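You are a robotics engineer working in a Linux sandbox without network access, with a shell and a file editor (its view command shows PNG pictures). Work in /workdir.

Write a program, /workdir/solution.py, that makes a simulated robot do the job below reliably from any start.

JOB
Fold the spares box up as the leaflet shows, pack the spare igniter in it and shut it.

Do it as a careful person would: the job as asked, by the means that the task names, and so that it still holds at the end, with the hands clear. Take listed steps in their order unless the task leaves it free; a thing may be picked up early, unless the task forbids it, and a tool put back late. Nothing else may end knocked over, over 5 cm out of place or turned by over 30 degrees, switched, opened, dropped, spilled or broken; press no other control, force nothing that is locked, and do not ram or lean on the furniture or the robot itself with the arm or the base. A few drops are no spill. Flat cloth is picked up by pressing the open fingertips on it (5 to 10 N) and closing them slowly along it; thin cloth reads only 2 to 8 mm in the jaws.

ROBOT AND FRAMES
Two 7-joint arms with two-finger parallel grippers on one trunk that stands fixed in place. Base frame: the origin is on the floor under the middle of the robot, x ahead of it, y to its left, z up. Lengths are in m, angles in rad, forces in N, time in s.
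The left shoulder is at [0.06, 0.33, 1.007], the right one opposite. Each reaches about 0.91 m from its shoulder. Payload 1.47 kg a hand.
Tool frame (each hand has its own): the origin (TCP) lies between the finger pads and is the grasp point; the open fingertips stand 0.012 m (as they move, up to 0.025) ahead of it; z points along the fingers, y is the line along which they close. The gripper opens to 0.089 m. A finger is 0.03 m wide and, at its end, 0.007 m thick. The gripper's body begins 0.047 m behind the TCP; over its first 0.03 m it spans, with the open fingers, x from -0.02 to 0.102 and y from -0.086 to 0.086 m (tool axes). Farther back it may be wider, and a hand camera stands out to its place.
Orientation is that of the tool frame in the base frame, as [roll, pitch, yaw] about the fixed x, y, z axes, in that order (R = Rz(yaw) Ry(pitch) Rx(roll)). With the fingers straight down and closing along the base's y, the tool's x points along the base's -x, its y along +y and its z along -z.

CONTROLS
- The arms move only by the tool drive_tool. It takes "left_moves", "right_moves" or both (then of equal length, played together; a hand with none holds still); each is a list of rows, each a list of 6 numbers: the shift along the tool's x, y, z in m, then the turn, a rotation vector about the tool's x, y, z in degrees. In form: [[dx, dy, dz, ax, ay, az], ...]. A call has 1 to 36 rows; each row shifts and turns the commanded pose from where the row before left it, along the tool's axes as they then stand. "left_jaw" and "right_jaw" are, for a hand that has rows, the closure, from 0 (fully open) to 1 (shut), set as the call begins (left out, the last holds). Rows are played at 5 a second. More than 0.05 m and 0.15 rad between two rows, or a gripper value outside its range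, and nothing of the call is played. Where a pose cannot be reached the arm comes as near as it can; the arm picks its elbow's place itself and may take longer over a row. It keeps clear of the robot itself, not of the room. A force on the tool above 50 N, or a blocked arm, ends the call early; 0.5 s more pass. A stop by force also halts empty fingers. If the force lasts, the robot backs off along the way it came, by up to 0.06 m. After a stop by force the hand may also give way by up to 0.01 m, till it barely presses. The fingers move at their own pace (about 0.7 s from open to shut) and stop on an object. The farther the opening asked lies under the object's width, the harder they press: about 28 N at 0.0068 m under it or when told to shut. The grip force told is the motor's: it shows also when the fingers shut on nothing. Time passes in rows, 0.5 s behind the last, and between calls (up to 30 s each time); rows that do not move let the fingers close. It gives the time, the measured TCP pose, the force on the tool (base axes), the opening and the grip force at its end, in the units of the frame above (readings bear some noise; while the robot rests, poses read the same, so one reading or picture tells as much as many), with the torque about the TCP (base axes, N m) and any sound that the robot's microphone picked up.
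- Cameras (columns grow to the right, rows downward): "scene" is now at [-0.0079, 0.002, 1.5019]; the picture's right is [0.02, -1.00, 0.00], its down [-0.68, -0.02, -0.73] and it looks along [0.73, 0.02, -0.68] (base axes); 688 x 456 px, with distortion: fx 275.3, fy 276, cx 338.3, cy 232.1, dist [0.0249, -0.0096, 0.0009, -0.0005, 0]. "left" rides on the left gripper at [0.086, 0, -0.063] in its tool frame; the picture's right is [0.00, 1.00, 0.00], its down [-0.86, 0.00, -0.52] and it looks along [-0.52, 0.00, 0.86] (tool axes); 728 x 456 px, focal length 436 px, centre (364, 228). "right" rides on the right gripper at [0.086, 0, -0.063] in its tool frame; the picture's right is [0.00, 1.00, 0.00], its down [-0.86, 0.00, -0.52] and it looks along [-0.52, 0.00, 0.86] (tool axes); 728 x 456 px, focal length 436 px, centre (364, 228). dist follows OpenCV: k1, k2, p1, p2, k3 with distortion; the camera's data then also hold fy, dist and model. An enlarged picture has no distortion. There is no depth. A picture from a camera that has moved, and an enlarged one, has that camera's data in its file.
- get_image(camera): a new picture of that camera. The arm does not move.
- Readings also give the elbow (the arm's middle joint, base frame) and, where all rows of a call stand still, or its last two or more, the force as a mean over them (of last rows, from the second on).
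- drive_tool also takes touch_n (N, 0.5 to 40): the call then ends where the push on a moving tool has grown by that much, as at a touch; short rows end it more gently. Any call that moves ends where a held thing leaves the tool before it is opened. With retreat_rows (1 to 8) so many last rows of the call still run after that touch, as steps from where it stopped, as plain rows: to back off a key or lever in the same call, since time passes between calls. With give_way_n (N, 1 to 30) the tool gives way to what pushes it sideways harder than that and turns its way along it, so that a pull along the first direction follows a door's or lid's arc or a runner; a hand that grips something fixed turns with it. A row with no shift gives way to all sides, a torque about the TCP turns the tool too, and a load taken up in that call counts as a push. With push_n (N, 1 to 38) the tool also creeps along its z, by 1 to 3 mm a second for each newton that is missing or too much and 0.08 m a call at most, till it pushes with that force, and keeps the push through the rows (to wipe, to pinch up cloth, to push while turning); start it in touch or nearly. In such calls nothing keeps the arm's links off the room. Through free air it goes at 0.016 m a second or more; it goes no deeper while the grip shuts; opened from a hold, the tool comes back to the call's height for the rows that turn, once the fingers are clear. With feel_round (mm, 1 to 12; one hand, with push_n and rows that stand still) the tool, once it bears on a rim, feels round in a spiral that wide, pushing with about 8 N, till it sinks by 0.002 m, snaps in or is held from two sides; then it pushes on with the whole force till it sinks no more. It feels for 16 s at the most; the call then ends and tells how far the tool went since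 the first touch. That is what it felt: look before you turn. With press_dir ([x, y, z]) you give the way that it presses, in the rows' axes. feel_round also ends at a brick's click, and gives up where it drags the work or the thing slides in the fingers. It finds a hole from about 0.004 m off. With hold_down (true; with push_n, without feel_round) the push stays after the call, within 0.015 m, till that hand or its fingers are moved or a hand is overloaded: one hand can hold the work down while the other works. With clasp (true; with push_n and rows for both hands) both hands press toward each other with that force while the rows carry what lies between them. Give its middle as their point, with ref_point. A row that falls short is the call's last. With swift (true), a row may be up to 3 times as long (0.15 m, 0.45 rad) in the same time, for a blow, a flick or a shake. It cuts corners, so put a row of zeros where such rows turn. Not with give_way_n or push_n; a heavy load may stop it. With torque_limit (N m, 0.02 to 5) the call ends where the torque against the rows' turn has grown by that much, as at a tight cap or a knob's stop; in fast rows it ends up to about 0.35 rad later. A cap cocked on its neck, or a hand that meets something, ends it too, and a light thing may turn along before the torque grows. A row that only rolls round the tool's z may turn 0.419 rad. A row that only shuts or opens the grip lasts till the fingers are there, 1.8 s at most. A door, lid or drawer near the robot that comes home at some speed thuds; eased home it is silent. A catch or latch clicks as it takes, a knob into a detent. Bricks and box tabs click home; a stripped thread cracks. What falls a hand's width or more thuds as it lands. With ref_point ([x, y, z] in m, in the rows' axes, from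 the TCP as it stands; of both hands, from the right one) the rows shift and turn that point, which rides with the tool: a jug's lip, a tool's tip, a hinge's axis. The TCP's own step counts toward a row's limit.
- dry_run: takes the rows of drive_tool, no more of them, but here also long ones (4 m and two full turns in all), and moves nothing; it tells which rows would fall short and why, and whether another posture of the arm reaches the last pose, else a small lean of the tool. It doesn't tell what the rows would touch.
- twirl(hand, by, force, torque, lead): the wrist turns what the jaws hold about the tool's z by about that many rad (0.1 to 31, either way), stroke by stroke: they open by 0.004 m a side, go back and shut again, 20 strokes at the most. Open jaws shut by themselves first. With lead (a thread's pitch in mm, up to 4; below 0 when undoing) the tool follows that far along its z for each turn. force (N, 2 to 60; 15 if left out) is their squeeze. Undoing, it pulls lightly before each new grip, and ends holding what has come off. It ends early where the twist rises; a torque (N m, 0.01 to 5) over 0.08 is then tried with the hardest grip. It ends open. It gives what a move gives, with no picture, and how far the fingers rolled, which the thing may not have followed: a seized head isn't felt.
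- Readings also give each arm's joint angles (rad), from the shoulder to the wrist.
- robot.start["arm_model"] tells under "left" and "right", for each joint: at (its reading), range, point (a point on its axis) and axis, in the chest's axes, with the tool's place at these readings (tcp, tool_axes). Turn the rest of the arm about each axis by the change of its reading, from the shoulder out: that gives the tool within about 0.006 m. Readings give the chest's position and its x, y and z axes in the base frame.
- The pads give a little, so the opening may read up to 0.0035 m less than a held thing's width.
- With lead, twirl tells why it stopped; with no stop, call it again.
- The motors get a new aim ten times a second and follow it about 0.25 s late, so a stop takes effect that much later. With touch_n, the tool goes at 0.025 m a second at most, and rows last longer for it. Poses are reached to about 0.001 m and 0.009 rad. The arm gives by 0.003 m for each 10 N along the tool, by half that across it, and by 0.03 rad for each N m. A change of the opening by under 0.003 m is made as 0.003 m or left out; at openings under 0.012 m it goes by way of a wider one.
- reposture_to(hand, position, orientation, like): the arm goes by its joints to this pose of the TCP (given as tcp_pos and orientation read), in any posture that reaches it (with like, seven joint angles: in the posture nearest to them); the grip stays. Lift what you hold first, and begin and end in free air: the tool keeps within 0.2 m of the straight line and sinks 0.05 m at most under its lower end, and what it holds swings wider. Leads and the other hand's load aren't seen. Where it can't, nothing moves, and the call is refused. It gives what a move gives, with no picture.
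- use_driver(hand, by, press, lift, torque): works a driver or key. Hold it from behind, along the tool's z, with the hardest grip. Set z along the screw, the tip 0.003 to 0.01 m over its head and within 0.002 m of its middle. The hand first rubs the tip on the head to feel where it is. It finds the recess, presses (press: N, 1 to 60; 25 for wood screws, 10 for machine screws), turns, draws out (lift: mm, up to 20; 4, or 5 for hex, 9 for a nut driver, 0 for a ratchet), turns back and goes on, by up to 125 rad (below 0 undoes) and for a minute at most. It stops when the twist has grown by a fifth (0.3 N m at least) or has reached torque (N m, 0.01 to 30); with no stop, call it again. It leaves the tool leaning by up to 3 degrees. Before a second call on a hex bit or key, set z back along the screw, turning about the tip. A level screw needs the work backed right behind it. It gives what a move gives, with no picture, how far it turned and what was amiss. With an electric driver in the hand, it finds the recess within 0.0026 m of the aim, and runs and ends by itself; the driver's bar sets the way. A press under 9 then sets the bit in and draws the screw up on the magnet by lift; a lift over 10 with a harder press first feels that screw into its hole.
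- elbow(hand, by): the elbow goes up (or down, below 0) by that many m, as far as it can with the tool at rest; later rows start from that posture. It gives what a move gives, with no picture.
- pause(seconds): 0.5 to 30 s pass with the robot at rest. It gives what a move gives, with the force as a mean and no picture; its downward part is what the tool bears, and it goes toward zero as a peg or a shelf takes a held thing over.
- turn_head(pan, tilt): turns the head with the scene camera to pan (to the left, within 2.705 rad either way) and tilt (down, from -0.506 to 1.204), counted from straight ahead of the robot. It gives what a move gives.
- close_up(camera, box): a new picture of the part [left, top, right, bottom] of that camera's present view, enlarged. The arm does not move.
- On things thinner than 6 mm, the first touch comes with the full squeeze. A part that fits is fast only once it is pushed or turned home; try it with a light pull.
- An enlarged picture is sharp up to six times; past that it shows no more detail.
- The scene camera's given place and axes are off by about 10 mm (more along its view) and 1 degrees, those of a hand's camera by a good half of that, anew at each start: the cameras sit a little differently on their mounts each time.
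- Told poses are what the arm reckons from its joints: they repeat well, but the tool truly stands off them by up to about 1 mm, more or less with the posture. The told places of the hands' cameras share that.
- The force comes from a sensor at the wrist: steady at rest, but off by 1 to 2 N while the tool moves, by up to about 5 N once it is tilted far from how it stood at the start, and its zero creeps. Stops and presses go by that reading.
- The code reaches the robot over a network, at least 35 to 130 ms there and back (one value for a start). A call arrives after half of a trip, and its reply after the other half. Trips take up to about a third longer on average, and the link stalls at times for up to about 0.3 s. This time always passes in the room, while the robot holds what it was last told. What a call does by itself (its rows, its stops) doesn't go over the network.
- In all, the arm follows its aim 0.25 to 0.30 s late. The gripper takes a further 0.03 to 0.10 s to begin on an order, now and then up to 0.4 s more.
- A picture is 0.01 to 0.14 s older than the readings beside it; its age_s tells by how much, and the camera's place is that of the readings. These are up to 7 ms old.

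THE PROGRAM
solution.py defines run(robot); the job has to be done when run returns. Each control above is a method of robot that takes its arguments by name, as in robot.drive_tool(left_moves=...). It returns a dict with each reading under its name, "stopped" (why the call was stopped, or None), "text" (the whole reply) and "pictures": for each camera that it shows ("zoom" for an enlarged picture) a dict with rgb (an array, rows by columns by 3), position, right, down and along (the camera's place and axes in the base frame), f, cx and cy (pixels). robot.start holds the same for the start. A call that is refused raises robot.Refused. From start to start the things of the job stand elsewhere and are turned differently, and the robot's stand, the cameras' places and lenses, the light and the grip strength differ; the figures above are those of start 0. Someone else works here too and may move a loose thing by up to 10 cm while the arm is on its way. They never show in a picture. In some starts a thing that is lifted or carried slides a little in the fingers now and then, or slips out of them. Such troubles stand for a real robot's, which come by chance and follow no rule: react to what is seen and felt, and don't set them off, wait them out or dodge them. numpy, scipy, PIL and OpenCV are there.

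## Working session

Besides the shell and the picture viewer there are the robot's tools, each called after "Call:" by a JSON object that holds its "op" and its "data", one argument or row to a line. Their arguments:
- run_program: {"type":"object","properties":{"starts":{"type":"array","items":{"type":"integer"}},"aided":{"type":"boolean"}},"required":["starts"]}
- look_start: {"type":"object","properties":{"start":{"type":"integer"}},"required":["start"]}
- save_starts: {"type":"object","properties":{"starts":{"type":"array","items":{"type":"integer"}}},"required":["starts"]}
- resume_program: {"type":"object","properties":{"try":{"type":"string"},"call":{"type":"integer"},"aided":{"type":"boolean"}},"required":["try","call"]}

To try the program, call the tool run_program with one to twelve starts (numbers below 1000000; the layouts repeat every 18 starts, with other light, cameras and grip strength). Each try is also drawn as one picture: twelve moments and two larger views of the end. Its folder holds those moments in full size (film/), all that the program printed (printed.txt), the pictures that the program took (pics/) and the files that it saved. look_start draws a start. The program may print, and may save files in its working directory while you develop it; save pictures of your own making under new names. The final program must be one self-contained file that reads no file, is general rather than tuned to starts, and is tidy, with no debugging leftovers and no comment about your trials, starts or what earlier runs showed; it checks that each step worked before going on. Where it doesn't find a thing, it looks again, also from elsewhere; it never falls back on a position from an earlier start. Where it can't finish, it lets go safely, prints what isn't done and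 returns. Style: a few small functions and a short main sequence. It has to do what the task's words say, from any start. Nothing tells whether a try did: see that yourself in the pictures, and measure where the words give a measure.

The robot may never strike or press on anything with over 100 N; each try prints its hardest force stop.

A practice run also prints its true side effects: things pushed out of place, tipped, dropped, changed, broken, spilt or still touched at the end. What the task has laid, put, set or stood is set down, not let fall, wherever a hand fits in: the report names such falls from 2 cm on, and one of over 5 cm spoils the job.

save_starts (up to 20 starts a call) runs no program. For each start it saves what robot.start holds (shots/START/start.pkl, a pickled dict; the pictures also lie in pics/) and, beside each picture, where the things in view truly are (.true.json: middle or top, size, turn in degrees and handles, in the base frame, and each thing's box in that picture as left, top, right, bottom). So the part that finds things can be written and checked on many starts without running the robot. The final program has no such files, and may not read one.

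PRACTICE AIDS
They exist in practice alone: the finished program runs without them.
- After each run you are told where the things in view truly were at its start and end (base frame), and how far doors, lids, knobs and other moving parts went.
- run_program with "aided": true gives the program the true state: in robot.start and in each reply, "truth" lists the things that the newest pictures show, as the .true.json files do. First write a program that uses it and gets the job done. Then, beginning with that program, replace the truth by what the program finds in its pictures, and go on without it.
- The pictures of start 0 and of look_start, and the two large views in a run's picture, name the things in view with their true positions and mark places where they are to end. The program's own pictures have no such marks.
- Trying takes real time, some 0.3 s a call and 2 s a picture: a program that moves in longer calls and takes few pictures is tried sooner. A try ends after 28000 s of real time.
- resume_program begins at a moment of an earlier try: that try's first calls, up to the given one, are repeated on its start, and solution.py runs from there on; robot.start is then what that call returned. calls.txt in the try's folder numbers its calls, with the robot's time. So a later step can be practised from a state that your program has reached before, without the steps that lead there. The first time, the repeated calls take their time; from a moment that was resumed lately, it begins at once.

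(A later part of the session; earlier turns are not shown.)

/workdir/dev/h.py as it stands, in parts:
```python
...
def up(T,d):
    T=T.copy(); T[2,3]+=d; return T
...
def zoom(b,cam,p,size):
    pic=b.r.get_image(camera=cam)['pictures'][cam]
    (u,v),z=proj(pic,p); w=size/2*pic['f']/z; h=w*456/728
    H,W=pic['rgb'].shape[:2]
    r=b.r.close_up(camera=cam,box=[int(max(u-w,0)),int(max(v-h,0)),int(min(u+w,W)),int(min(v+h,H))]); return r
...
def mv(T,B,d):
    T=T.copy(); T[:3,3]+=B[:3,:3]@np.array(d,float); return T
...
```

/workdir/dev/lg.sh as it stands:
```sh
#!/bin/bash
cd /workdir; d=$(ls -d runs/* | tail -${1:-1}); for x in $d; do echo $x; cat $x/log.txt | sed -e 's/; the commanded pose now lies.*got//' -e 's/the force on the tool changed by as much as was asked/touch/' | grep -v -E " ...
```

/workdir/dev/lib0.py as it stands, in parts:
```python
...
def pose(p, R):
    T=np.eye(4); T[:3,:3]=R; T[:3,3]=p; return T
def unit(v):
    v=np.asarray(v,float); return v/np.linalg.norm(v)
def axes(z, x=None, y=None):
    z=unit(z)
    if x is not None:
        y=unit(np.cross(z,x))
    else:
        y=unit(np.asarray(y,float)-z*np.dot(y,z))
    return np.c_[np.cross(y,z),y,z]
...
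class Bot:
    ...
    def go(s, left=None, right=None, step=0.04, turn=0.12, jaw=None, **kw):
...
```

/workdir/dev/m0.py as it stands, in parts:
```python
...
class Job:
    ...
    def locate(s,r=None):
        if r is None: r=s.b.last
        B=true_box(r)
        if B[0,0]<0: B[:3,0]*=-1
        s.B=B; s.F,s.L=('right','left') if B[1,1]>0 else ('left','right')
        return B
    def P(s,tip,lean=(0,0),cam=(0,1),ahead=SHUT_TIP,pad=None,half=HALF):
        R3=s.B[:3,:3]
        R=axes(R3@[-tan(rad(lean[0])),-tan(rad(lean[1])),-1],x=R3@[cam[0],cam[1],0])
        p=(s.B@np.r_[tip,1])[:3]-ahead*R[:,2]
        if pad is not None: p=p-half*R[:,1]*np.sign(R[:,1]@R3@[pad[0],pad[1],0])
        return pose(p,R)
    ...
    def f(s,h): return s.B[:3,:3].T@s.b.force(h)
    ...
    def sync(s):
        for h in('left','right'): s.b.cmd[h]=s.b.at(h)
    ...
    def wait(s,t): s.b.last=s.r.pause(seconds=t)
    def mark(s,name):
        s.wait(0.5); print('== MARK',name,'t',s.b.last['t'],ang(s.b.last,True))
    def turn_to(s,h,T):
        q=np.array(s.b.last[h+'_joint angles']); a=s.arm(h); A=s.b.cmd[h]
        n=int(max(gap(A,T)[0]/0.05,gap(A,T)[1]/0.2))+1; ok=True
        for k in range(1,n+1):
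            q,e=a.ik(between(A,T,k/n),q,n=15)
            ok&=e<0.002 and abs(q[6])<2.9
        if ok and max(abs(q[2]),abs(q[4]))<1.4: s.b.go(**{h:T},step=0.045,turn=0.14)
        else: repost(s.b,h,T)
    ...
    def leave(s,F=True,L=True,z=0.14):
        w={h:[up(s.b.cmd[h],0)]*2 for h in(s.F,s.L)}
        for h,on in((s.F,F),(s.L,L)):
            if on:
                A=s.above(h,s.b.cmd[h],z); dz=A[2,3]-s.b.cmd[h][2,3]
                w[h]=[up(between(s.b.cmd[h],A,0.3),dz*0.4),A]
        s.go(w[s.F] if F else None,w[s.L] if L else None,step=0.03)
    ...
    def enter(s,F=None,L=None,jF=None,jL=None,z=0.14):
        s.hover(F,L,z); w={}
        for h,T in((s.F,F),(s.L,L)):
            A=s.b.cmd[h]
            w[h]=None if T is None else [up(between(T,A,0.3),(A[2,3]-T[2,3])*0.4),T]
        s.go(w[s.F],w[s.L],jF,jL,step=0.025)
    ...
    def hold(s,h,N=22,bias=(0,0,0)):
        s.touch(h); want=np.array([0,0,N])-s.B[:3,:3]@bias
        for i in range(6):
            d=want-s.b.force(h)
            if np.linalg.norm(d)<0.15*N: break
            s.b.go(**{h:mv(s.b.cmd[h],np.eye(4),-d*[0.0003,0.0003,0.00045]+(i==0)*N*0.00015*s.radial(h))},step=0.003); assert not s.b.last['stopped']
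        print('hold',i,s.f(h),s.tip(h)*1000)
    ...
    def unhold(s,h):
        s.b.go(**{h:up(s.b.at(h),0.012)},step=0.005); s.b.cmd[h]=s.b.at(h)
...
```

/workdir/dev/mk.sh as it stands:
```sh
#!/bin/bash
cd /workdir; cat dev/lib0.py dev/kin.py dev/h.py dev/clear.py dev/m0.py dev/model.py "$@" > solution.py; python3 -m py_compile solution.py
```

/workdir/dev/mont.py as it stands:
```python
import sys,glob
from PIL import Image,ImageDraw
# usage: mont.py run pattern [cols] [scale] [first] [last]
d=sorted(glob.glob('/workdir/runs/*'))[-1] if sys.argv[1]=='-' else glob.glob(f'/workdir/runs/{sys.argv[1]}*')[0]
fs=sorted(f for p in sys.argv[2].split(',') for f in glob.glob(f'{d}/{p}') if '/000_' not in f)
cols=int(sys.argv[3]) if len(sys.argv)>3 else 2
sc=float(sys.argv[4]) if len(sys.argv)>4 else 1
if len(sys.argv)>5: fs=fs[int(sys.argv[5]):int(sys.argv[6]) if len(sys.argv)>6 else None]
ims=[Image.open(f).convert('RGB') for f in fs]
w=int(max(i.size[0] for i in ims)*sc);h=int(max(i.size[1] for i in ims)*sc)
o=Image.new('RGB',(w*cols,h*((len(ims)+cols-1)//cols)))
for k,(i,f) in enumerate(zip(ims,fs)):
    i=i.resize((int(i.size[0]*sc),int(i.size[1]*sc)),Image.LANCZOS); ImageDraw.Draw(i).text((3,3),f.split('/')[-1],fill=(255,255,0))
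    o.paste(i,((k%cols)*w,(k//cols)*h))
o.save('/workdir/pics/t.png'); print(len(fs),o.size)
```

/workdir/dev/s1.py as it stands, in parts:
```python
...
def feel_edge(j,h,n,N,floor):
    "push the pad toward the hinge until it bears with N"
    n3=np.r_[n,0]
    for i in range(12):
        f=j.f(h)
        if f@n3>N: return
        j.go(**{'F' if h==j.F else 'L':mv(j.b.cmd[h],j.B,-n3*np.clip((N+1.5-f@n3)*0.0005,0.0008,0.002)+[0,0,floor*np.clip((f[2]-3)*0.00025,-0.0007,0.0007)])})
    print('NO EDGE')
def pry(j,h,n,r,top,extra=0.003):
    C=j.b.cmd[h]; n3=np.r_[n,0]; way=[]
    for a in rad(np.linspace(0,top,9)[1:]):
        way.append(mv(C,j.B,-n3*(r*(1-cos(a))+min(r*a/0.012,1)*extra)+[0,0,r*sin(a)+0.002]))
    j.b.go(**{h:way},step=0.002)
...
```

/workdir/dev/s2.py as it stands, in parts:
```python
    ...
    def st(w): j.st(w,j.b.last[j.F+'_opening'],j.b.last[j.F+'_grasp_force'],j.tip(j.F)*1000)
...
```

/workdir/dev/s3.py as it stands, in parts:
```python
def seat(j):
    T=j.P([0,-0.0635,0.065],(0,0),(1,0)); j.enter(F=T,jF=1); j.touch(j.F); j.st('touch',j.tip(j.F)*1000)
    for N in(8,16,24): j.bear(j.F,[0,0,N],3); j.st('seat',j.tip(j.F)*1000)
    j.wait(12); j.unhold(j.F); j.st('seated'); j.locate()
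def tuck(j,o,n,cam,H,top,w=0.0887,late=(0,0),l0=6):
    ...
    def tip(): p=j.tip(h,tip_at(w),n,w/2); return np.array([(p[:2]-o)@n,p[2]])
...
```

```bash
cd /workdir
cat > dev/s4.py <<'E'
def hold_rim(j,N=15):
    j.hold(j.F,N)
def lid_up(j,r=0.1735,top=88):
    n=(0,1)
    def pad(p): return j.P(p,(0,6),(1,0),OPEN_TIP,n)
    H=j.P([0,-0.0645,0.065],(0,-25),(1,0)); P=pad([0,0.0665+r+0.01,0.012])
    j.enter(H,P,1,0)
    j.go(L=up(P,-0.016),touch_n=2,step=0.002); z0=j.tip(j.L,OPEN_TIP,n)[2]
    hold_rim(j)
    j.go(L=pad([0,0.0665+r+0.003,z0-0.0005]),step=0.003)
    feel_edge(j,j.L,n,5,True); c=j.tip(j.L,OPEN_TIP,n); j.st('contact',c*1000)
    C=j.b.cmd[j.L]
    def arc(a):
        A=rad(a); return mv(C,j.B,[0,-r*(1-cos(A))-np.interp(a,[0,5,50,90],[0,0.002,0.002,-0.003]),r*sin(A)-np.interp(a,[10,50],[0,0.012])])
    for grp in([2,5,10,15],[20,30,40],[50,60,70],[80,top]):
        j.go(L=[arc(a) for a in grp],step=0.006); j.st(grp[-1])
    j.wait(5)
    j.go(L=[arc(a) for a in(75,60,45)]+[mv(arc(45),j.B,[0,0.015,0.0]),mv(arc(45),j.B,[0,0.015,0.07])],step=0.015); j.st('rest')
def lid_pt(bw,lid,r,out):
    A=rad(bw); D=rad(bw+lid)
    return np.array([0,0.0665+0.0485*cos(A)+r*cos(D)+out*sin(D),0.0015+0.0485*sin(A)+r*sin(D)-out*cos(D)])
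def shut(j):
    def fin(bw,lid,out=0.007,r=0.095): return j.P(lid_pt(bw,lid,r,np.interp(lid,[20,90],[out,0.002])),(0,np.interp(lid,[0,90],[32,22])),(1,0))
    j.go(L=up(fin(35,0,0.03),0.1),jL=1,step=0.03); j.go(L=fin(35,0,0.02),step=0.02)
    for grp in([50,65],[80,90]):
        j.go(L=[fin(a,0) for a in grp],step=0.008); j.st('bw',grp[-1])
    for grp in([15,30],[45,55],[60],[65],[70],[75],[80],[85],[88],[90],[92]):
        j.go(L=[fin(90,a) for a in grp],step=0.004); j.st('lid',grp[-1])
        if np.linalg.norm(j.f(j.L))>15: break
    zoom(j.b,'scene',j.B[:3,3]+[0,0,0.03],0.3)
    j.wait(12); j.st('held')
    for d in(0.003,0.005,0.01,0.03):
        j.go(L=up(j.b.cmd[j.L],d),step=0.003); j.st('lift',d)
    j.go(L=up(j.b.cmd[j.L],0.08),step=0.02); j.st('free'); j.unhold(j.F); j.leave(); j.mark('shut')
E
cat > dev/e3.py <<'E'
def run(robot):
    j=Job(robot)
    lid_up(j); j.mark('up')
    shut(j)
    zoom(j.b,'scene',j.B[:3,3]+[0,0,0.03],0.3)
    j.wait(20); j.mark('later')
E
dev/mk.sh dev/s1.py dev/s2.py dev/s3.py dev/s4.py dev/e3.py; tail -2 runs/029_start8/calls.txt; ls runs/00[1-4]*/pics | head -40
```

```text
283 584.0 s get_image
284 584.0 s close_up
runs/001_start0/pics:
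000_left.json
000_left.png
000_right.json
000_right.png
000_scene.json
000_scene.png
001_zoom.json
001_zoom.png
002_zoom.json
002_zoom.png
003_zoom.json
003_zoom.png
004_zoom.json
004_zoom.png
005_zoom.json
005_zoom.png
006_zoom.json
006_zoom.png
007_zoom.json
007_zoom.png
008_zoom.json
008_zoom.png

runs/003_start8/pics:
000_left.json
000_left.png
000_right.json
000_right.png
000_scene.json
000_scene.png
009_left.json
009_left.png
012_left.json
012_left.png
015_left.json
015_left.png
017_left.json
017_left.png
018_scene.json
```

Call:
{"op": "resume_program", "data": {
  "try": "029_start8",
  "call": 284,
  "aided": true
}}

```text
start 8: the program ran to its end; ended at 699 s after 50 calls; force stops 0; side effects: none; picture: runs/030_start8/film.png
truly, at the start (base frame, m): spares box middle [0.561, 0.11, 0.741], turned 14.0 degrees; spare igniter middle [0.523, -0.232, 0.756], turned -156.0 degrees; spares box inside top [0.56, 0.111, 0.743], turned 14.0 degrees; spares box back wall middle [0.539, 0.198, 0.741], turned to -0.0 degrees (shut 90.0, open 0.0); spares box left back ear middle [0.432, 0.171, 0.741], turned to 0.0 degrees (shut 90.0, open 0.0); spares box lid middle [0.519, 0.281, 0.741], turned to -0.0 degrees (shut 90.0, open 0.0); spares box left lid wing middle [0.421, 0.26, 0.741], turned to 0.0 degrees (shut 90.0, open 0.0); spares box left side middle [0.453, 0.083, 0.741], turned to 0.0 degrees (shut 90.0, open 0.0); spares box lid flap middle [0.499, 0.36, 0.741], turned to 0.0 degrees (shut 90.0, open 0.0); spares box right back ear middle [0.646, 0.224, 0.741], turned to 0.0 degrees (shut 90.0, open 0.0); spares box right lid wing middle [0.615, 0.308, 0.741], turned to 0.0 degrees (shut 90.0, open 0.0); spares box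 right side middle [0.668, 0.136, 0.741], turned to 0.0 degrees (shut 90.0, open 0.0); spares box front wall middle [0.582, 0.022, 0.741], turned to -0.0 degrees (shut 90.0, open 0.0); spares box left front ear middle [0.475, -0.006, 0.741], turned to -0.0 degrees (shut 90.0, open 0.0); spares box wall top middle [0.589, -0.005, 0.741], turned to -0.0 degrees (shut 90.0, open 0.0); spares box inner wall middle [0.595, -0.031, 0.741], turned to 0.0 degrees (shut 90.0, open 0.0)
truly, at the end (base frame, m): spares box middle [0.483, 0.04, 0.742], turned 0.0 degrees; spare igniter middle [0.523, -0.232, 0.756], turned -156.0 degrees; spares box inside top [0.483, 0.041, 0.743], turned 0.0 degrees; spares box wall top middle [0.482, -0.024, 0.79], turned to 87.1 degrees (shut 90.0, open 0.0); spares box front wall middle [0.482, -0.027, 0.766], turned to 89.4 degrees (shut 90.0, open 0.0); spares box inner wall middle [0.482, -0.02, 0.766], turned to 92.1 degrees (shut 90.0, open 0.0); spares box left front ear middle [0.425, -0.023, 0.766], turned to 89.6 degrees (shut 90.0, open 0.0); spares box right side middle [0.57, 0.039, 0.766], turned to 89.1 degrees (shut 90.0, open 0.0); spares box left side middle [0.396, 0.04, 0.766], turned to 89.1 degrees (shut 90.0, open 0.0); spares box left back ear middle [0.423, 0.105, 0.766], turned to 86.7 degrees (shut 90.0, open 0.0); spares box right back ear middle [0.543, 0.104, 0.766], turned to 86.1 degrees (shut 90.0, open 0.0); spares box lid flap middle [0.484, 0.266, 0.787], turned to 102.1 degrees (shut 90.0, open 0.0); spares box left lid wing middle [0.404, 0.214, 0.773], turned to 96.4 degrees (shut 90.0, open 0.0); spares box lid middle [0.484, 0.214, 0.755], turned to 13.1 degrees (shut 90.0, open 0.0); spares box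 right lid wing middle [0.563, 0.213, 0.773], turned to 98.6 degrees (shut 90.0, open 0.0); spares box back wall middle [0.483, 0.131, 0.742], turned to -0.1 degrees (shut 90.0, open 0.0)
truly, parts that move: spares box back wall turns from 90 (shut) to 0 (open) degrees: -0 at the start, -1.6 to 10.9 on the way, -0.1 at the end; spares box left back ear turns from 90 (shut) to 0 (open) degrees: 0 at the start, 0 to 86.9 on the way, 86.7 at the end; spares box lid turns from 90 (shut) to 0 (open) degrees: -0 at the start, -0 to 37.5 on the way, 13.1 at the end; spares box left lid wing turns from 90 (shut) to 0 (open) degrees: 0 at the start, 0 to 161.2 on the way, 96.4 at the end; spares box left side turns from 90 (shut) to 0 (open) degrees: 0 at the start, 0 to 89.1 on the way, 89.1 at the end; spares box lid flap turns from 90 (shut) to 0 (open) degrees: 0 at the start, 0 to 170.6 on the way, 102.1 at the end; spares box right back ear turns from 90 (shut) to 0 (open) degrees: 0 at the start, 0 to 86.3 on the way, 86.1 at the end; spares box right lid wing turns from 90 (shut) to 0 (open) degrees: 0 at the start, 0 to 164.6 on the way, 98.6 at the end
```

```bash
cd /workdir && dev/lg.sh | cut -c1-200 | grep -v ': touch$'; python3 dev/mont.py - 'pics/*zoom*.png' 2 0.9
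```

```text
runs/030_start8
hold 3 [-0.8 -0.9 13.4] [ -0.2 -64.1  50.4]
contact [ -0.4 238.9   0.6] | fF [-0.6 -0.9 13.3] fL [-0.2  5.5  3.1] | rbe=86 lbe=87 lfe=90 rw=99 lw=96 RS=89 LS=89 flap=102 FW=89 WT=87 IW=92 | [0.483, 0.04, 0.742] 0.0 0
15 | fF [-0.8 -2.  13.3] fL [0.7 7.5 1.4] | BW=7 LID=10 | [0.483, 0.039, 0.741] 0.0 0
40 | fF [-1.6 -2.3 13.9] fL [1.6 3.7 1.3] | BW=11 LID=38 | [0.483, 0.039, 0.741] 0.0 0
70 | fF [-1.3 -1.8 13.3] fL [0.2 0.9 0.1] | BW=0 LID=11 | [0.483, 0.039, 0.742] 0.0 0
88 | fF [-1.  -1.7 13.6] fL [0.3 0.8 0.1] |  | [0.483, 0.039, 0.742] 0.0 0
rest | fF [-0.9 -2.  13.3] fL [ 0.5  0.9 -0.2] |  | [0.484, 0.039, 0.742] 0.0 0
== MARK up t 627.1 BW=0 LID=11 rbe=86 lbe=87 lfe=90 rw=99 lw=96 RS=89 LS=89 flap=102 FW=90 WT=87 IW=92 | [0.484, 0.039, 0.742] 0.0 0
bw 65 | fF [-0.7 -1.5 13.3] fL [0.3 0.6 0.3] |  | [0.484, 0.039, 0.742] 0.0 0
bw 90 | fF [-0.6 -1.9 13.3] fL [0.4 0.4 0.5] |  | [0.484, 0.039, 0.742] 0.0 0
lid 30 | fF [-0.5 -1.4 13.2] fL [0.4 0.6 0.2] |  | [0.484, 0.039, 0.742] 0.0 0
lid 55 | fF [-0.9 -2.  13.6] fL [0.6 0.9 0.3] |  | [0.484, 0.039, 0.742] 0.0 0
lid 60 | fF [-0.7 -1.9 13.5] fL [0.5 0.4 0.4] |  | [0.484, 0.039, 0.742] 0.0 0
lid 65 | fF [-0.8 -2.  13.4] fL [0.5 0.6 0.3] |  | [0.484, 0.039, 0.742] 0.0 0
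lid 70 | fF [-0.8 -1.9 13.5] fL [0.4 0.7 0.1] |  | [0.484, 0.039, 0.742] 0.0 0
lid 75 | fF [-0.6 -1.5 13.3] fL [0.6 0.6 0.1] |  | [0.484, 0.039, 0.742] 0.0 0
lid 80 | fF [-0.5 -1.8 13.5] fL [0.5 0.5 0.2] |  | [0.484, 0.039, 0.742] 0.0 0
   CLEAR 1 mm part 4 way 1
lid 85 | fF [-0.6 -1.9 13.2] fL [0.7 1.8 2.5] |  | [0.484, 0.039, 0.742] 0.0 0
   CLEAR -2 mm part 4 way 1
lid 88 | fF [ 0.3 -3.3 12.3] fL [-0.4  3.3  8.2] |  | [0.484, 0.039, 0.742] 0.0 0
   CLEAR -3 mm part 4 way 1
lid 90 | fF [-2.2 -8.7 12.1] fL [1.  9.3 9.1] | BW=-2 LID=13 | [0.484, 0.039, 0.743] 0.0 2
   CLEAR -3 mm part 4 way 1
lid 92 | fF [-1.3 -7.3 13.1] fL [-0.4  7.9  8.1] |  | [0.484, 0.039, 0.744] 0.0 2
held | fF [-0.3 -6.9 12.3] fL [0.6 7.3 7.6] |  | [0.484, 0.039, 0.744] 0.0 2
   CLEAR -3 mm part 4 way 1
lift 0.003 | fF [-0.3 -6.5 12.2] fL [0.6 7.4 3.8] |  | [0.484, 0.039, 0.743] 0.0 1
   CLEAR -3 mm part 4 way 1
lift 0.005 | fF [-0.5 -5.7 12.3] fL [ 1.5  6.8 -1. ] |  | [0.484, 0.039, 0.742] 0.0 0
   CLEAR 0 mm part 4 way 1
lift 0.01 | fF [ 0.2 -2.5 12.1] fL [0.4 0.4 0.1] | BW=0 | [0.484, 0.039, 0.741] 0.0 0
lift 0.03 | fF [ 0.7 -2.1 11.7] fL [0.5 0.8 0.2] |  | [0.484, 0.039, 0.741] 0.0 0
free | fF [ 0.7 -2.1 11.7] fL [0.3 0.9 0.1] |  | [0.484, 0.039, 0.741] 0.0 0
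== MARK shut t 677.1 BW=0 LID=13 rbe=86 lbe=87 lfe=90 rw=99 lw=96 RS=89 LS=89 flap=102 FW=89 WT=87 IW=92 | [0.483, 0.04, 0.742] 0.0 0
== MARK later t 698.8 BW=0 LID=13 rbe=86 lbe=87 lfe=90 rw=99 lw=96 RS=89 LS=89 flap=102 FW=89 WT=87 IW=92 | [0.483, 0.04, 0.742] 0.0 0
3 (1238, 812)
```

```bash
cd /workdir && cat > dev/s4.py <<'E'
def lid_pt(bw,lid,r,out):
    A=rad(bw); D=rad(bw+lid)
    return np.array([0,0.0665+0.0485*cos(A)+r*cos(D)+out*sin(D),0.0015+0.0485*sin(A)+r*sin(D)-out*cos(D)])
def shut(j,l0=13):
    H=j.P([0,-0.0645,0.065],(0,-35),(1,0))
    def under(bw,lid,out=0.0):
        l=np.interp(bw+lid,[55,100],[38,28]); p=lid_pt(bw,lid,0.1245,0); d=np.array([0,sin(rad(l)),cos(rad(l))]); n=np.array([0,cos(rad(l)),-sin(rad(l))])
        return j.P(p-0.02*d+(0.0075+out)*n,(0,l),(1,0))
    j.enter(H,mv(under(0,l0),j.B,[0,0.03,0]),1,1); j.hold(j.F,15)
    j.go(L=under(0,l0),step=0.005); j.st('under')
    for grp in([5,10,20],[30,40,50],[60,70,80],[88]):
        j.go(L=[under(a,l0+min(a,10)*0.7) for a in grp],step=0.008); j.st('bw',grp[-1])
    def fin(bw,lid,r=0.095): return j.P(lid_pt(bw,lid,r,np.interp(lid,[20,90],[0.0075,0.0045])),(0,28),(1,0))
    for grp in([25,35],[45,55],[60],[65],[70],[75],[80],[85],[88],[90],[92]):
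        j.go(L=[fin(90,a) for a in grp],step=0.004); j.st('lid',grp[-1])
        if np.linalg.norm(j.f(j.L))>15: break
    zoom(j.b,'scene',j.B[:3,3]+[0,0,0.03],0.3)
    j.wait(12); j.st('held')
    for d in(0.003,0.005,0.01,0.03):
        j.go(L=up(j.b.cmd[j.L],d),step=0.003); j.st('lift',d)
    j.go(L=up(j.b.cmd[j.L],0.08),step=0.02); j.st('free'); j.unhold(j.F); j.leave(); j.mark('shut')
E
cat > dev/e3.py <<'E'
def run(robot):
    j=Job(robot)
    shut(j)
    zoom(j.b,'scene',j.B[:3,3]+[0,0,0.03],0.3)
    j.wait(20); j.mark('later')
E
dev/mk.sh dev/s1.py dev/s2.py dev/s3.py dev/s4.py dev/e3.py; tail -1 runs/030_start8/calls.txt
```

```text
334 698.8 s pause
```

Call:
{"op": "resume_program", "data": {
  "try": "030_start8",
  "call": 334,
  "aided": true
}}

```text
start 8: the program ran to its end; ended at 781 s after 39 calls; force stops 0; side effects: none; picture: runs/031_start8/film.png
truly, at the start (base frame, m): spares box middle [0.561, 0.11, 0.741], turned 14.0 degrees; spare igniter middle [0.523, -0.232, 0.756], turned -156.0 degrees; spares box inside top [0.56, 0.111, 0.743], turned 14.0 degrees; spares box back wall middle [0.539, 0.198, 0.741], turned to -0.0 degrees (shut 90.0, open 0.0); spares box left back ear middle [0.432, 0.171, 0.741], turned to 0.0 degrees (shut 90.0, open 0.0); spares box lid middle [0.519, 0.281, 0.741], turned to -0.0 degrees (shut 90.0, open 0.0); spares box left lid wing middle [0.421, 0.26, 0.741], turned to 0.0 degrees (shut 90.0, open 0.0); spares box left side middle [0.453, 0.083, 0.741], turned to 0.0 degrees (shut 90.0, open 0.0); spares box lid flap middle [0.499, 0.36, 0.741], turned to 0.0 degrees (shut 90.0, open 0.0); spares box right back ear middle [0.646, 0.224, 0.741], turned to 0.0 degrees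 (shut 90.0, open 0.0); spares box right lid wing middle [0.615, 0.308, 0.741], turned to 0.0 degrees (shut 90.0, open 0.0); spares box right side middle [0.668, 0.136, 0.741], turned to 0.0 degrees (shut 90.0, open 0.0); spares box front wall middle [0.582, 0.022, 0.741], turned to -0.0 degrees (shut 90.0, open 0.0); spares box left front ear middle [0.475, -0.006, 0.741], turned to -0.0 degrees (shut 90.0, open 0.0); spares box wall top middle [0.589, -0.005, 0.741], turned to -0.0 degrees (shut 90.0, open 0.0); spares box inner wall middle [0.595, -0.031, 0.741], turned to 0.0 degrees (shut 90.0, open 0.0)
truly, at the end (base frame, m): spares box middle [0.484, 0.045, 0.741], turned -1.0 degrees; spare igniter middle [0.523, -0.232, 0.756], turned -156.0 degrees; spares box inside top [0.484, 0.047, 0.743], turned -1.0 degrees; spares box lid flap middle [0.484, 0.094, 0.889], turned to 102.0 degrees (shut 90.0, open 0.0); spares box wall top middle [0.483, -0.018, 0.79], turned to 87.1 degrees (shut 90.0, open 0.0); spares box lid middle [0.485, 0.127, 0.838], turned to 53.8 degrees (shut 90.0, open 0.0); spares box front wall middle [0.483, -0.022, 0.766], turned to 89.4 degrees (shut 90.0, open 0.0); spares box inner wall middle [0.483, -0.015, 0.766], turned to 92.0 degrees (shut 90.0, open 0.0); spares box left front ear middle [0.426, -0.018, 0.766], turned to 89.6 degrees (shut 90.0, open 0.0); spares box right front ear middle [0.541, -0.019, 0.766], turned to 89.6 degrees (shut 90.0, open 0.0); spares box left lid wing middle [0.404, 0.11, 0.837], turned to 96.4 degrees (shut 90.0, open 0.0); spares box right lid wing middle [0.564, 0.108, 0.837], turned to 98.5 degrees (shut 90.0, open 0.0); spares box left side middle [0.397, 0.046, 0.766], turned to 89.3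 degrees (shut 90.0, open 0.0); spares box right side middle [0.571, 0.044, 0.766], turned to 89.3 degrees (shut 90.0, open 0.0); spares box back wall middle [0.485, 0.127, 0.76], turned to 50.6 degrees (shut 90.0, open 0.0); spares box left back ear middle [0.425, 0.11, 0.766], turned to 87.0 degrees (shut 90.0, open 0.0)
truly, parts that move: spares box back wall turns from 90 (shut) to 0 (open) degrees: -0 at the start, -1.6 to 90.5 on the way, 50.6 at the end; spares box left back ear turns from 90 (shut) to 0 (open) degrees: 0 at the start, 0 to 90 on the way, 87 at the end; spares box lid turns from 90 (shut) to 0 (open) degrees: -0 at the start, -0 to 90.8 on the way, 53.8 at the end; spares box left lid wing turns from 90 (shut) to 0 (open) degrees: 0 at the start, 0 to 96.5 on the way, 96.4 at the end; spares box left side turns from 90 (shut) to 0 (open) degrees: 0 at the start, 0 to 89.3 on the way, 89.3 at the end; spares box lid flap turns from 90 (shut) to 0 (open) degrees: 0 at the start, 0 to 102.4 on the way, 102 at the end; spares box right back ear turns from 90 (shut) to 0 (open) degrees: 0 at the start, 0 to 86.5 on the way, 86.5 at the end; spares box right lid wing turns from 90 (shut) to 0 (open) degrees: 0 at the start, 0 to 98.7 on the way, 98.5 at the end
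```

```bash
cd /workdir && dev/lg.sh | cut -c1-200 | grep -v ': touch$'; python3 dev/mont.py - 'pics/*zoom*.png' 2 0.9
```

```text
runs/031_start8
hold 3 [-1.5 -1.2 14.7] [  0.8 -65.7  49.4]
under | fF [-1.2 -2.7 13.7] fL [0.6 0.4 0.4] | LID=16 rbe=86 rfe=90 lfe=90 rw=99 lw=96 RS=89 LS=89 flap=102 FW=90 WT=87 IW=92 | [0.483, 0.04, 0.741] 0.0 0
bw 20 | fF [-0.2 -3.8 11.9] fL [ 0.3  0.4 -0.4] | BW=9 LID=33 | [0.483, 0.04, 0.744] 0.0 2
bw 50 | fF [-0.3 -5.6 11.9] fL [-0.1  1.3  0. ] | BW=28 LID=47 lbe=87 | [0.483, 0.041, 0.747] 0.0 5
bw 80 | fF [ 0.2 -3.3 11.4] fL [0.4 1.1 0.4] | BW=64 | [0.483, 0.042, 0.746] -1.0 4
bw 88 | fF [ 1.  -2.3  9.6] fL [0.7 1.3 0.4] | BW=74 | [0.483, 0.042, 0.745] -1.0 3
lid 35 | fF [ 0.7 -1.2 -0.5] fL [0.7 1.1 0.8] | BW=83 LID=45 lbe=89 | [0.484, 0.045, 0.742] -1.0 0
lid 55 | fF [ 0.7 -1.4 -0.7] fL [1.2 1.4 1.1] | BW=90 LID=54 | [0.484, 0.045, 0.742] -1.0 0
lid 60 | fF [ 0.4 -1.5 -0.1] fL [1.3 1.4 0.9] | LID=59 | [0.484, 0.045, 0.742] -1.0 0
lid 65 | fF [ 0.3 -1.2 -0.6] fL [1.  1.5 1.2] | LID=63 | [0.484, 0.045, 0.742] -1.0 0
lid 70 | fF [ 0.7 -1.2 -0.4] fL [-0.   1.1  1.2] | LID=68 | [0.484, 0.045, 0.741] -1.0 0
lid 75 | fF [ 0.8 -1.2 -0.3] fL [0.4 0.1 1.5] | LID=74 | [0.484, 0.045, 0.741] -1.0 0
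lid 80 | fF [ 0.9 -0.8 -0.8] fL [0.6 1.  1.4] | LID=79 | [0.484, 0.045, 0.741] -1.0 0
lid 85 | fF [ 0.5 -0.7 -0.7] fL [0.5 0.2 1.7] | LID=84 | [0.484, 0.045, 0.741] -1.0 0
lid 88 | fF [ 0.7 -0.5 -0.5] fL [0.6 0.4 1.4] | LID=87 | [0.484, 0.045, 0.741] -1.0 0
lid 90 | fF [ 0.6 -0.5 -0.7] fL [0.2 0.  1.2] | LID=89 | [0.484, 0.045, 0.741] -1.0 0
lid 92 | fF [ 0.9 -0.6 -0.7] fL [0.2 0.2 2.1] | LID=91 | [0.484, 0.045, 0.741] -1.0 0
held | fF [ 0.6 -0.6 -0.5] fL [0.4 0.5 1.3] |  | [0.484, 0.045, 0.741] -1.0 0
lift 0.003 | fF [ 0.8 -0.6 -0.9] fL [0.3 0.6 1.2] |  | [0.484, 0.045, 0.741] -1.0 0
lift 0.005 | fF [ 0.8 -0.6 -0.7] fL [0.4 0.6 0.8] | LID=87 | [0.484, 0.045, 0.741] -1.0 0
lift 0.01 | fF [ 0.7 -0.6 -0.8] fL [0.6 0.6 0.6] | BW=88 LID=83 | [0.484, 0.045, 0.741] -1.0 0
lift 0.03 | fF [ 0.9 -0.6 -0.7] fL [0.3 0.8 0.6] | BW=85 LID=71 | [0.484, 0.045, 0.741] -1.0 0
free | fF [ 0.6 -0.5 -1. ] fL [ 0.5  0.3 -0.1] | LID=54 lbe=87 | [0.484, 0.045, 0.741] -1.0 0
== MARK shut t 759.5 BW=51 LID=54 lbe=87 rfe=90 lfe=90 rw=98 lw=96 RS=89 LS=89 flap=102 FW=89 WT=87 IW=92 | [0.484, 0.045, 0.741] -1.0 0
== MARK later t 781.1 BW=51 LID=54 lbe=87 rfe=90 lfe=90 rw=98 lw=96 RS=89 LS=89 flap=102 FW=89 WT=87 IW=92 | [0.484, 0.045, 0.741] -1.0 0
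2 (1238, 406)
```

```bash
cd /workdir && python3 dev/mont.py - 'pics/*zoom*.png' 2 0.9; python3 - <<'E'
import cv2,glob,numpy as np
fs=sorted(glob.glob('runs/001_start0/pics/*zoom.png'))
ims=[cv2.resize(cv2.imread(f),(344,228)) for f in fs]
cv2.imwrite('pics/u.png',np.vstack([np.hstack(ims[:4]),np.hstack(ims[4:8])]))
E
```

```text
2 (1238, 406)
```

View /workdir/pics/t.png

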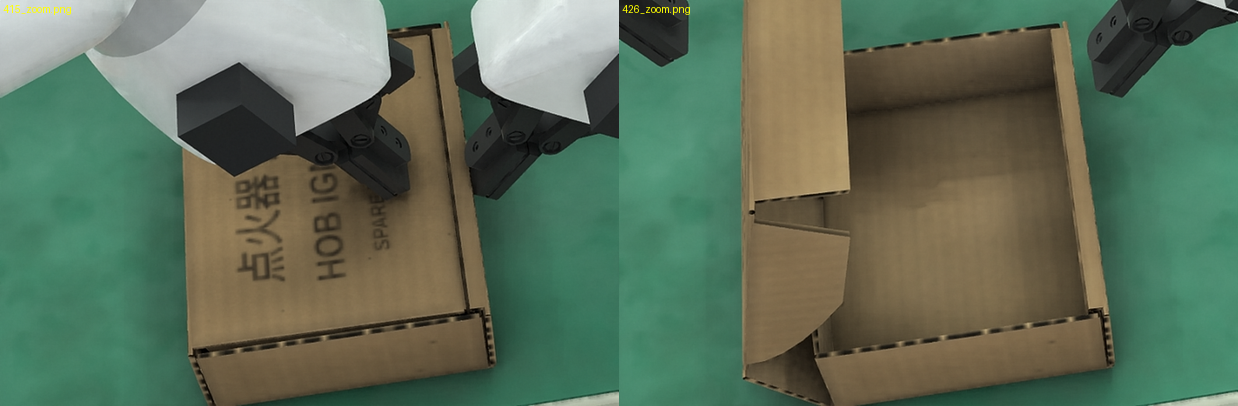

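View /workdir/pics/u.png

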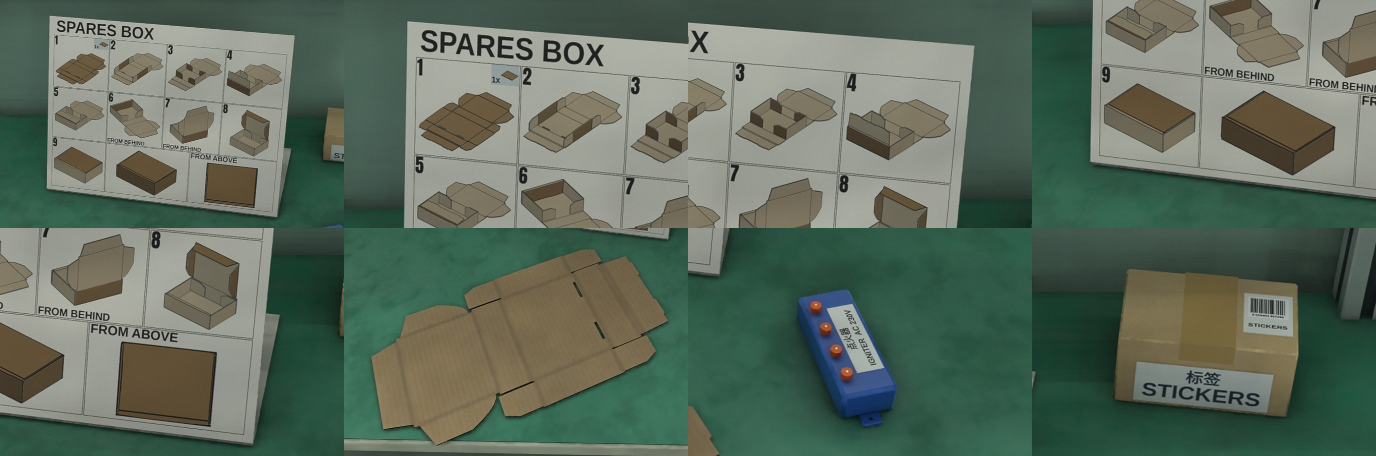

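```bash
cd /workdir && grep -n -E "close_up|pause" runs/031_start8/calls.txt | tail -6; cat > dev/e3.py <<'E'
def run(robot):
    j=Job(robot); j.st('start',j.tip(j.L)*1000)
    j.go(L=mv(j.b.cmd[j.L],j.B,[0,-0.008,0]),step=0.003); j.st('fwd',j.tip(j.L)*1000)
    for i in range(12):
        j.go(L=up(j.b.cmd[j.L],-0.0015),step=0.003); j.st('press',j.tip(j.L)*1000)
        if j.f(j.L)[2]>12: break
    zoom(j.b,'scene',j.B[:3,3]+[0,0,0.03],0.3)
    j.wait(25); j.st('held')
    for d in(0.003,0.005,0.01,0.03):
        j.go(L=up(j.b.cmd[j.L],d),step=0.003); j.st('lift',d)
    j.go(L=up(j.b.cmd[j.L],0.08),step=0.02); j.st('free')
E
dev/mk.sh dev/s1.py dev/s2.py dev/s3.py dev/s4.py dev/e3.py
```

```text
360:360 735.9 s close_up
361:361 748.4 s pause
369:369 759.5 s pause
371:371 759.6 s close_up
372:372 780.1 s pause
373:373 781.1 s pause
```

Call:
{"op": "resume_program", "data": {
  "try": "031_start8",
  "call": 361,
  "aided": true
}}

```text
start 8: the program ran to its end; ended at 790 s after 18 calls; force stops 0; side effects: none; picture: runs/032_start8/film.png
truly, at the start (base frame, m): spares box middle [0.561, 0.11, 0.741], turned 14.0 degrees; spare igniter middle [0.523, -0.232, 0.756], turned -156.0 degrees; spares box inside top [0.56, 0.111, 0.743], turned 14.0 degrees; spares box back wall middle [0.539, 0.198, 0.741], turned to -0.0 degrees (shut 90.0, open 0.0); spares box left back ear middle [0.432, 0.171, 0.741], turned to 0.0 degrees (shut 90.0, open 0.0); spares box lid middle [0.519, 0.281, 0.741], turned to -0.0 degrees (shut 90.0, open 0.0); spares box left lid wing middle [0.421, 0.26, 0.741], turned to 0.0 degrees (shut 90.0, open 0.0); spares box left side middle [0.453, 0.083, 0.741], turned to 0.0 degrees (shut 90.0, open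 0.0); spares box lid flap middle [0.499, 0.36, 0.741], turned to 0.0 degrees (shut 90.0, open 0.0); spares box right back ear middle [0.646, 0.224, 0.741], turned to 0.0 degrees (shut 90.0, open 0.0); spares box right lid wing middle [0.615, 0.308, 0.741], turned to 0.0 degrees (shut 90.0, open 0.0); spares box right side middle [0.668, 0.136, 0.741], turned to 0.0 degrees (shut 90.0, open 0.0); spares box front wall middle [0.582, 0.022, 0.741], turned to -0.0 degrees (shut 90.0, open 0.0); spares box left front ear middle [0.475, -0.006, 0.741], turned to -0.0 degrees (shut 90.0, open 0.0); spares box wall top middle [0.589, -0.005, 0.741], turned to -0.0 degrees (shut 90.0, open 0.0); spares box inner wall middle [0.595, -0.031, 0.741], turned to 0.0 degrees (shut 90.0, open 0.0)
truly, at the end (base frame, m): spares box middle [0.484, 0.046, 0.741], turned -1.0 degrees; spare igniter middle [0.523, -0.232, 0.756], turned -156.0 degrees; spares box inside top [0.484, 0.047, 0.743], turned -1.0 degrees; spares box wall top middle [0.483, -0.018, 0.79], turned to 87.1 degrees (shut 90.0, open 0.0); spares box front wall middle [0.483, -0.021, 0.766], turned to 89.4 degrees (shut 90.0, open 0.0); spares box inner wall middle [0.483, -0.014, 0.766], turned to 92.0 degrees (shut 90.0, open 0.0); spares box left front ear middle [0.426, -0.017, 0.766], turned to 89.6 degrees (shut 90.0, open 0.0); spares box lid flap middle [0.484, 0.09, 0.887], turned to 102.2 degrees (shut 90.0, open 0.0); spares box left side middle [0.397, 0.047, 0.766], turned to 89.6 degrees (shut 90.0, open 0.0); spares box right side middle [0.57, 0.045, 0.766], turned to 89.6 degrees (shut 90.0, open 0.0); spares box lid middle [0.485, 0.125, 0.838], turned to 55.7 degrees (shut 90.0, open 0.0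); spares box left lid wing middle [0.404, 0.108, 0.835], turned to 96.5 degrees (shut 90.0, open 0.0); spares box right lid wing middle [0.564, 0.106, 0.836], turned to 98.5 degrees (shut 90.0, open 0.0); spares box left back ear middle [0.425, 0.111, 0.766], turned to 87.2 degrees (shut 90.0, open 0.0); spares box right back ear middle [0.544, 0.11, 0.766], turned to 86.8 degrees (shut 90.0, open 0.0); spares box back wall middle [0.485, 0.127, 0.76], turned to 51.0 degrees (shut 90.0, open 0.0)
truly, parts that move: spares box back wall turns from 90 (shut) to 0 (open) degrees: -0 at the start, -0.3 to 90.6 on the way, 51 at the end; spares box left back ear turns from 90 (shut) to 0 (open) degrees: 0 at the start, 0 to 90.1 on the way, 87.2 at the end; spares box lid turns from 90 (shut) to 0 (open) degrees: -0 at the start, -0 to 93.7 on the way, 55.7 at the end; spares box left lid wing turns from 90 (shut) to 0 (open) degrees: 0 at the start, 0 to 97.8 on the way, 96.5 at the end; spares box left side turns from 90 (shut) to 0 (open) degrees: 0 at the start, 0 to 89.7 on the way, 89.6 at the end; spares box lid flap turns from 90 (shut) to 0 (open) degrees: 0 at the start, 0 to 106 on the way, 102.2 at the end; spares box right back ear turns from 90 (shut) to 0 (open) degrees: 0 at the start, 0 to 90.1 on the way, 86.8 at the end; spares box right lid wing turns from 90 (shut) to 0 (open) degrees: 0 at the start, 0 to 98.6 on the way, 98.5 at the end
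```

```bash
cd /workdir && dev/lg.sh | cut -c1-200 | grep -v ': touch$'
```

```text
runs/032_start8
start [ -1.7 -34.4  50.1] | fF [ 0.6 -0.6 -0.5] fL [0.4 0.5 1.3] | BW=90 LID=91 rbe=90 lbe=90 rw=98 lw=96 RS=89 LS=89 flap=102 FW=89 WT=87 IW=92 | [0.484, 0.045, 0.741] -1.0 0
fwd [ -1.3 -42.1  50.4] | fF [ 0.6 -0.6 -0.8] fL [0.1 0.2 0.9] |  | [0.484, 0.045, 0.741] -1.0 0
press [ -1.2 -41.9  48.4] | fF [ 0.5 -0.5 -0.7] fL [0.8 0.  1.5] |  | [0.484, 0.045, 0.741] -1.0 0
press [ -0.9 -42.1  47. ] | fF [ 0.7 -0.6 -0.7] fL [0.4 0.3 1.9] | LID=93 | [0.484, 0.045, 0.741] -1.0 0
press [ -1.1 -42.1  46. ] | fF [ 0.8 -0.6 -0.8] fL [0.7 0.3 1.8] |  | [0.484, 0.045, 0.741] -1.0 0
press [ -1.1 -42.1  45.5] | fF [ 0.6 -0.6 -0.7] fL [-0.5  0.8  4.5] |  | [0.484, 0.045, 0.741] -1.0 0
press [ -1.1 -42.1  45.4] | fF [ 0.8 -0.6 -0.7] fL [-1.5  1.2  6.5] |  | [0.484, 0.045, 0.741] -1.0 0
press [ -1.  -42.1  45.1] | fF [ 0.9 -0.4 -0.8] fL [-2.2  2.   8.4] |  | [0.484, 0.045, 0.741] -1.0 0
press [ -0.9 -42.5  44.4] | fF [ 0.8 -0.7 -0.8] fL [-3.1  2.5 10.5] |  | [0.484, 0.045, 0.741] -1.0 0
press [ -0.8 -42.5  44.2] | fF [ 0.9 -0.7 -1. ] fL [-2.4  2.2 11.9] |  | [0.484, 0.045, 0.741] -1.0 0
press [ -0.8 -42.5  43.9] | fF [ 0.7 -0.7 -0.8] fL [-4.   3.1 15.8] |  | [0.484, 0.045, 0.741] -1.0 0
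held | fF [ 1.1 -1.5 -0.8] fL [-2.   1.5 14.1] | lfe=90 lw=98 flap=106 | [0.485, 0.045, 0.741] -1.0 0
lift 0.003 | fF [ 0.9 -1.5 -0.5] fL [0.3 0.8 8.6] |  | [0.485, 0.045, 0.741] -1.0 0
lift 0.005 | fF [ 0.7 -0.7 -0.8] fL [1.4 0.5 2. ] |  | [0.484, 0.045, 0.741] -1.0 0
lift 0.01 | fF [ 0.6 -0.5 -0.7] fL [0.1 0.8 0.8] | LID=90 lw=96 flap=102 | [0.484, 0.045, 0.741] -1.0 0
lift 0.03 | fF [ 0.8 -0.6 -0.8] fL [0.3 0.7 0.4] | BW=86 LID=77 | [0.484, 0.046, 0.741] -1.0 0
free | fF [ 0.7 -0.7 -0.8] fL [0.6 0.4 0.2] | BW=51 LID=56 rbe=87 lbe=87 | [0.484, 0.046, 0.741] -1.0 0
```

```bash
cd /workdir
grep -n pause runs/029_start8/calls.txt | head -30 | tail -14
cat > dev/s5.py <<'E'
def about_x(y,z,a): return pose([0,y,z],Rot.from_euler('x',a,degrees=True).as_matrix())@pose([0,-y,-z],np.eye(3))
def Q(j,M,tip,upv,cam,ahead=SHUT_TIP):
    A=j.B@M; R=axes(-A[:3,:3]@unit(upv),x=A[:3,:3]@np.array(cam,float))
    return pose((A@np.r_[tip,1])[:3]-ahead*R[:,2],R)
def lidf(e,l=0): return about_x(0.0665,0.0015,e)@about_x(0.115,0.0015,l)
def lift_flap(j):
    n=(0,1); R=0.041
    def pad(d,z): return j.P([0.02,0.238+d,z],(0,6),(1,0),OPEN_TIP,n)
    P=pad(R+0.011,0.012); j.enter(j.P([-0.02,0.158,0.02],(0,-27),(0,-1)),P,1,0)
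    j.go(L=up(P,-0.016),touch_n=2,step=0.002); z0=j.tip(j.L,OPEN_TIP,n)[2]
    j.hold(j.F,22,(0,2,0))
    j.go(L=pad(R+0.004,z0-0.0005),step=0.003); feel_edge(j,j.L,n,10,True)
    pry(j,j.L,n,R,42); j.st('pried')
    j.go(L=[mv(j.b.cmd[j.L],j.B,[0,0.03,-0.008]),pad(R+0.025,0.04)],step=0.006); j.st('rest')
    j.unhold(j.F); j.locate(); j.sync()
def back_up(j):
    def under(a,e=0.013,out=0):
        l=np.interp(a,[45,95],[38,25]); t=np.array([0,sin(rad(l)),cos(rad(l))]); n=np.array([0,cos(rad(l)),-sin(rad(l))])
        p=(lidf(a)@[0,0.2765,0.0135,1])[:3]
        return j.P(p-e*t+(0.0075+out)*n,(0,l),(1,0))
    H=j.P([0,-0.005,0.065],(0,-20),(0,-1)); U=up(under(0,0.008),0.001)
    j.enter(H,mv(U,j.B,[0,0.02,0]),1,1); j.go(F=up(H,-0.045),step=0.02); j.hold(j.F,15)
    j.go(L=U,step=0.005); j.st('under',j.tip(j.L)*1000)
    for grp in([3,6,10,15],[20,30,40],[50,60,70,80],[88,95]):
        j.go(L=[under(a,np.interp(a,[0,15,40],[0.008,0.014,0.022])) for a in grp],step=0.008); j.st('bw',grp[-1])
    j.wait(3)
    j.go(L=[under(a,0.022) for a in(80,65,50)]+[under(45,0.022,0.015),under(45,-0.04,0.015)],step=0.02); j.st('rest')
def grip(j,e,a,back=0): return Q(j,lidf(e)@about_x(0.238,0.0015,a),[0,0.247+back,0.0015],(0,1,0),(1,0,0))
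def take_flap(j,e=58):
    j.go(L=grip(j,52,18,0.06),jL=0,step=0.03); j.go(L=grip(j,52,18),step=0.02); j.st('around')
    j.go(jL=1); j.go(jL=1); j.st('pinched',j.b.last[j.L+'_opening'])
    j.go(L=grip(j,e,5),step=0.01); j.st('set')
    j.unhold(j.F); j.go(F=up(j.b.cmd[j.F],0.07),step=0.02)
def wing(j,s,top,e=58,l=15):
    t=np.array([sin(rad(l)),cos(rad(l))]); m=np.array([-t[1],t[0]])
    def fin(C): p=C-0.015*m; return Q(j,lidf(e),[s*(0.082+p[0]),0.188,0.0015+p[1]],(s*t[0],0.1,t[1]),(1,0,0))
    def arc(b,out=0):
        B=rad(b); u=np.array([cos(B),sin(B)]); k=np.interp(b,[60,80],[0,1])
        C1=0.041*u-0.013*t+(np.interp(b,[0,8,40,70],[0.002,0.004,0.003,0])-out)*m; C2=0.03*u+(0.0015+out)*np.array([u[1],-u[0]])
        return fin(C1*(1-k)+C2*k)
    A=fin(np.array([0.055,0.05]))
    j.turn_to(j.F,A); j.go(F=[fin(np.array([0.052,0])),arc(0,0.012)],step=0.015); j.st('beside')
    for grp in([0,4,8,15],[25,35,45,60],[70,80,95,110,125],[140,150,160]):
        g=[b for b in grp if b<top]+[top]*(grp[-1]>=top)
        j.go(F=[arc(b) for b in g],step=0.003); j.st('wing',g[-1])
        if g[-1]==top: break
    j.wait(12); j.st('held')
    j.go(F=[arc(b) for b in range(top-15,int(0.6*top)-15,-15)]+[fin(np.array([0.045,0.06]))],step=0.01); j.st('released')
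def fold_flap(j,top,e=55):
    for grp in([20,40],[60,80],[top]):
        j.go(L=[grip(j,e,a) for a in grp],step=0.01,turn=0.08); j.st('flap',grp[-1])
    j.wait(12); a=0.6*top
    j.go(L=grip(j,52,a),step=0.01,turn=0.1); j.go(jL=0.5); j.go(L=grip(j,52,a,0.05),step=0.02); j.st('free')
E
cat > dev/e3.py <<'E'
def run(robot):
    j=Job(robot)
    lift_flap(j); back_up(j); j.mark('back up')
    take_flap(j); j.mark('taken')
    wing(j,-1,160); j.mark('w1'); wing(j,1,160); j.mark('w2')
    j.turn_to(j.F,j.P([0,-0.25,0.1],(0,-30),(1,0)))
    fold_flap(j,95); j.mark('flap')
    zoom(j.b,'scene',j.B[:3,3]+[0,0.05,0.05],0.4)
E
dev/mk.sh dev/s1.py dev/s2.py dev/s3.py dev/s5.py dev/e3.py
```

```text
114:114 250.5 s pause
127:127 281.1 s pause
132:132 288.8 s pause
168:168 355.3 s pause
182:182 370.8 s pause
196:196 397.0 s pause
198:198 399.9 s pause
222:222 453.8 s pause
225:225 459.7 s pause
251:251 516.2 s pause
254:254 522.1 s pause
277:277 574.6 s pause
280:280 580.3 s pause
282:282 583.9 s pause
```

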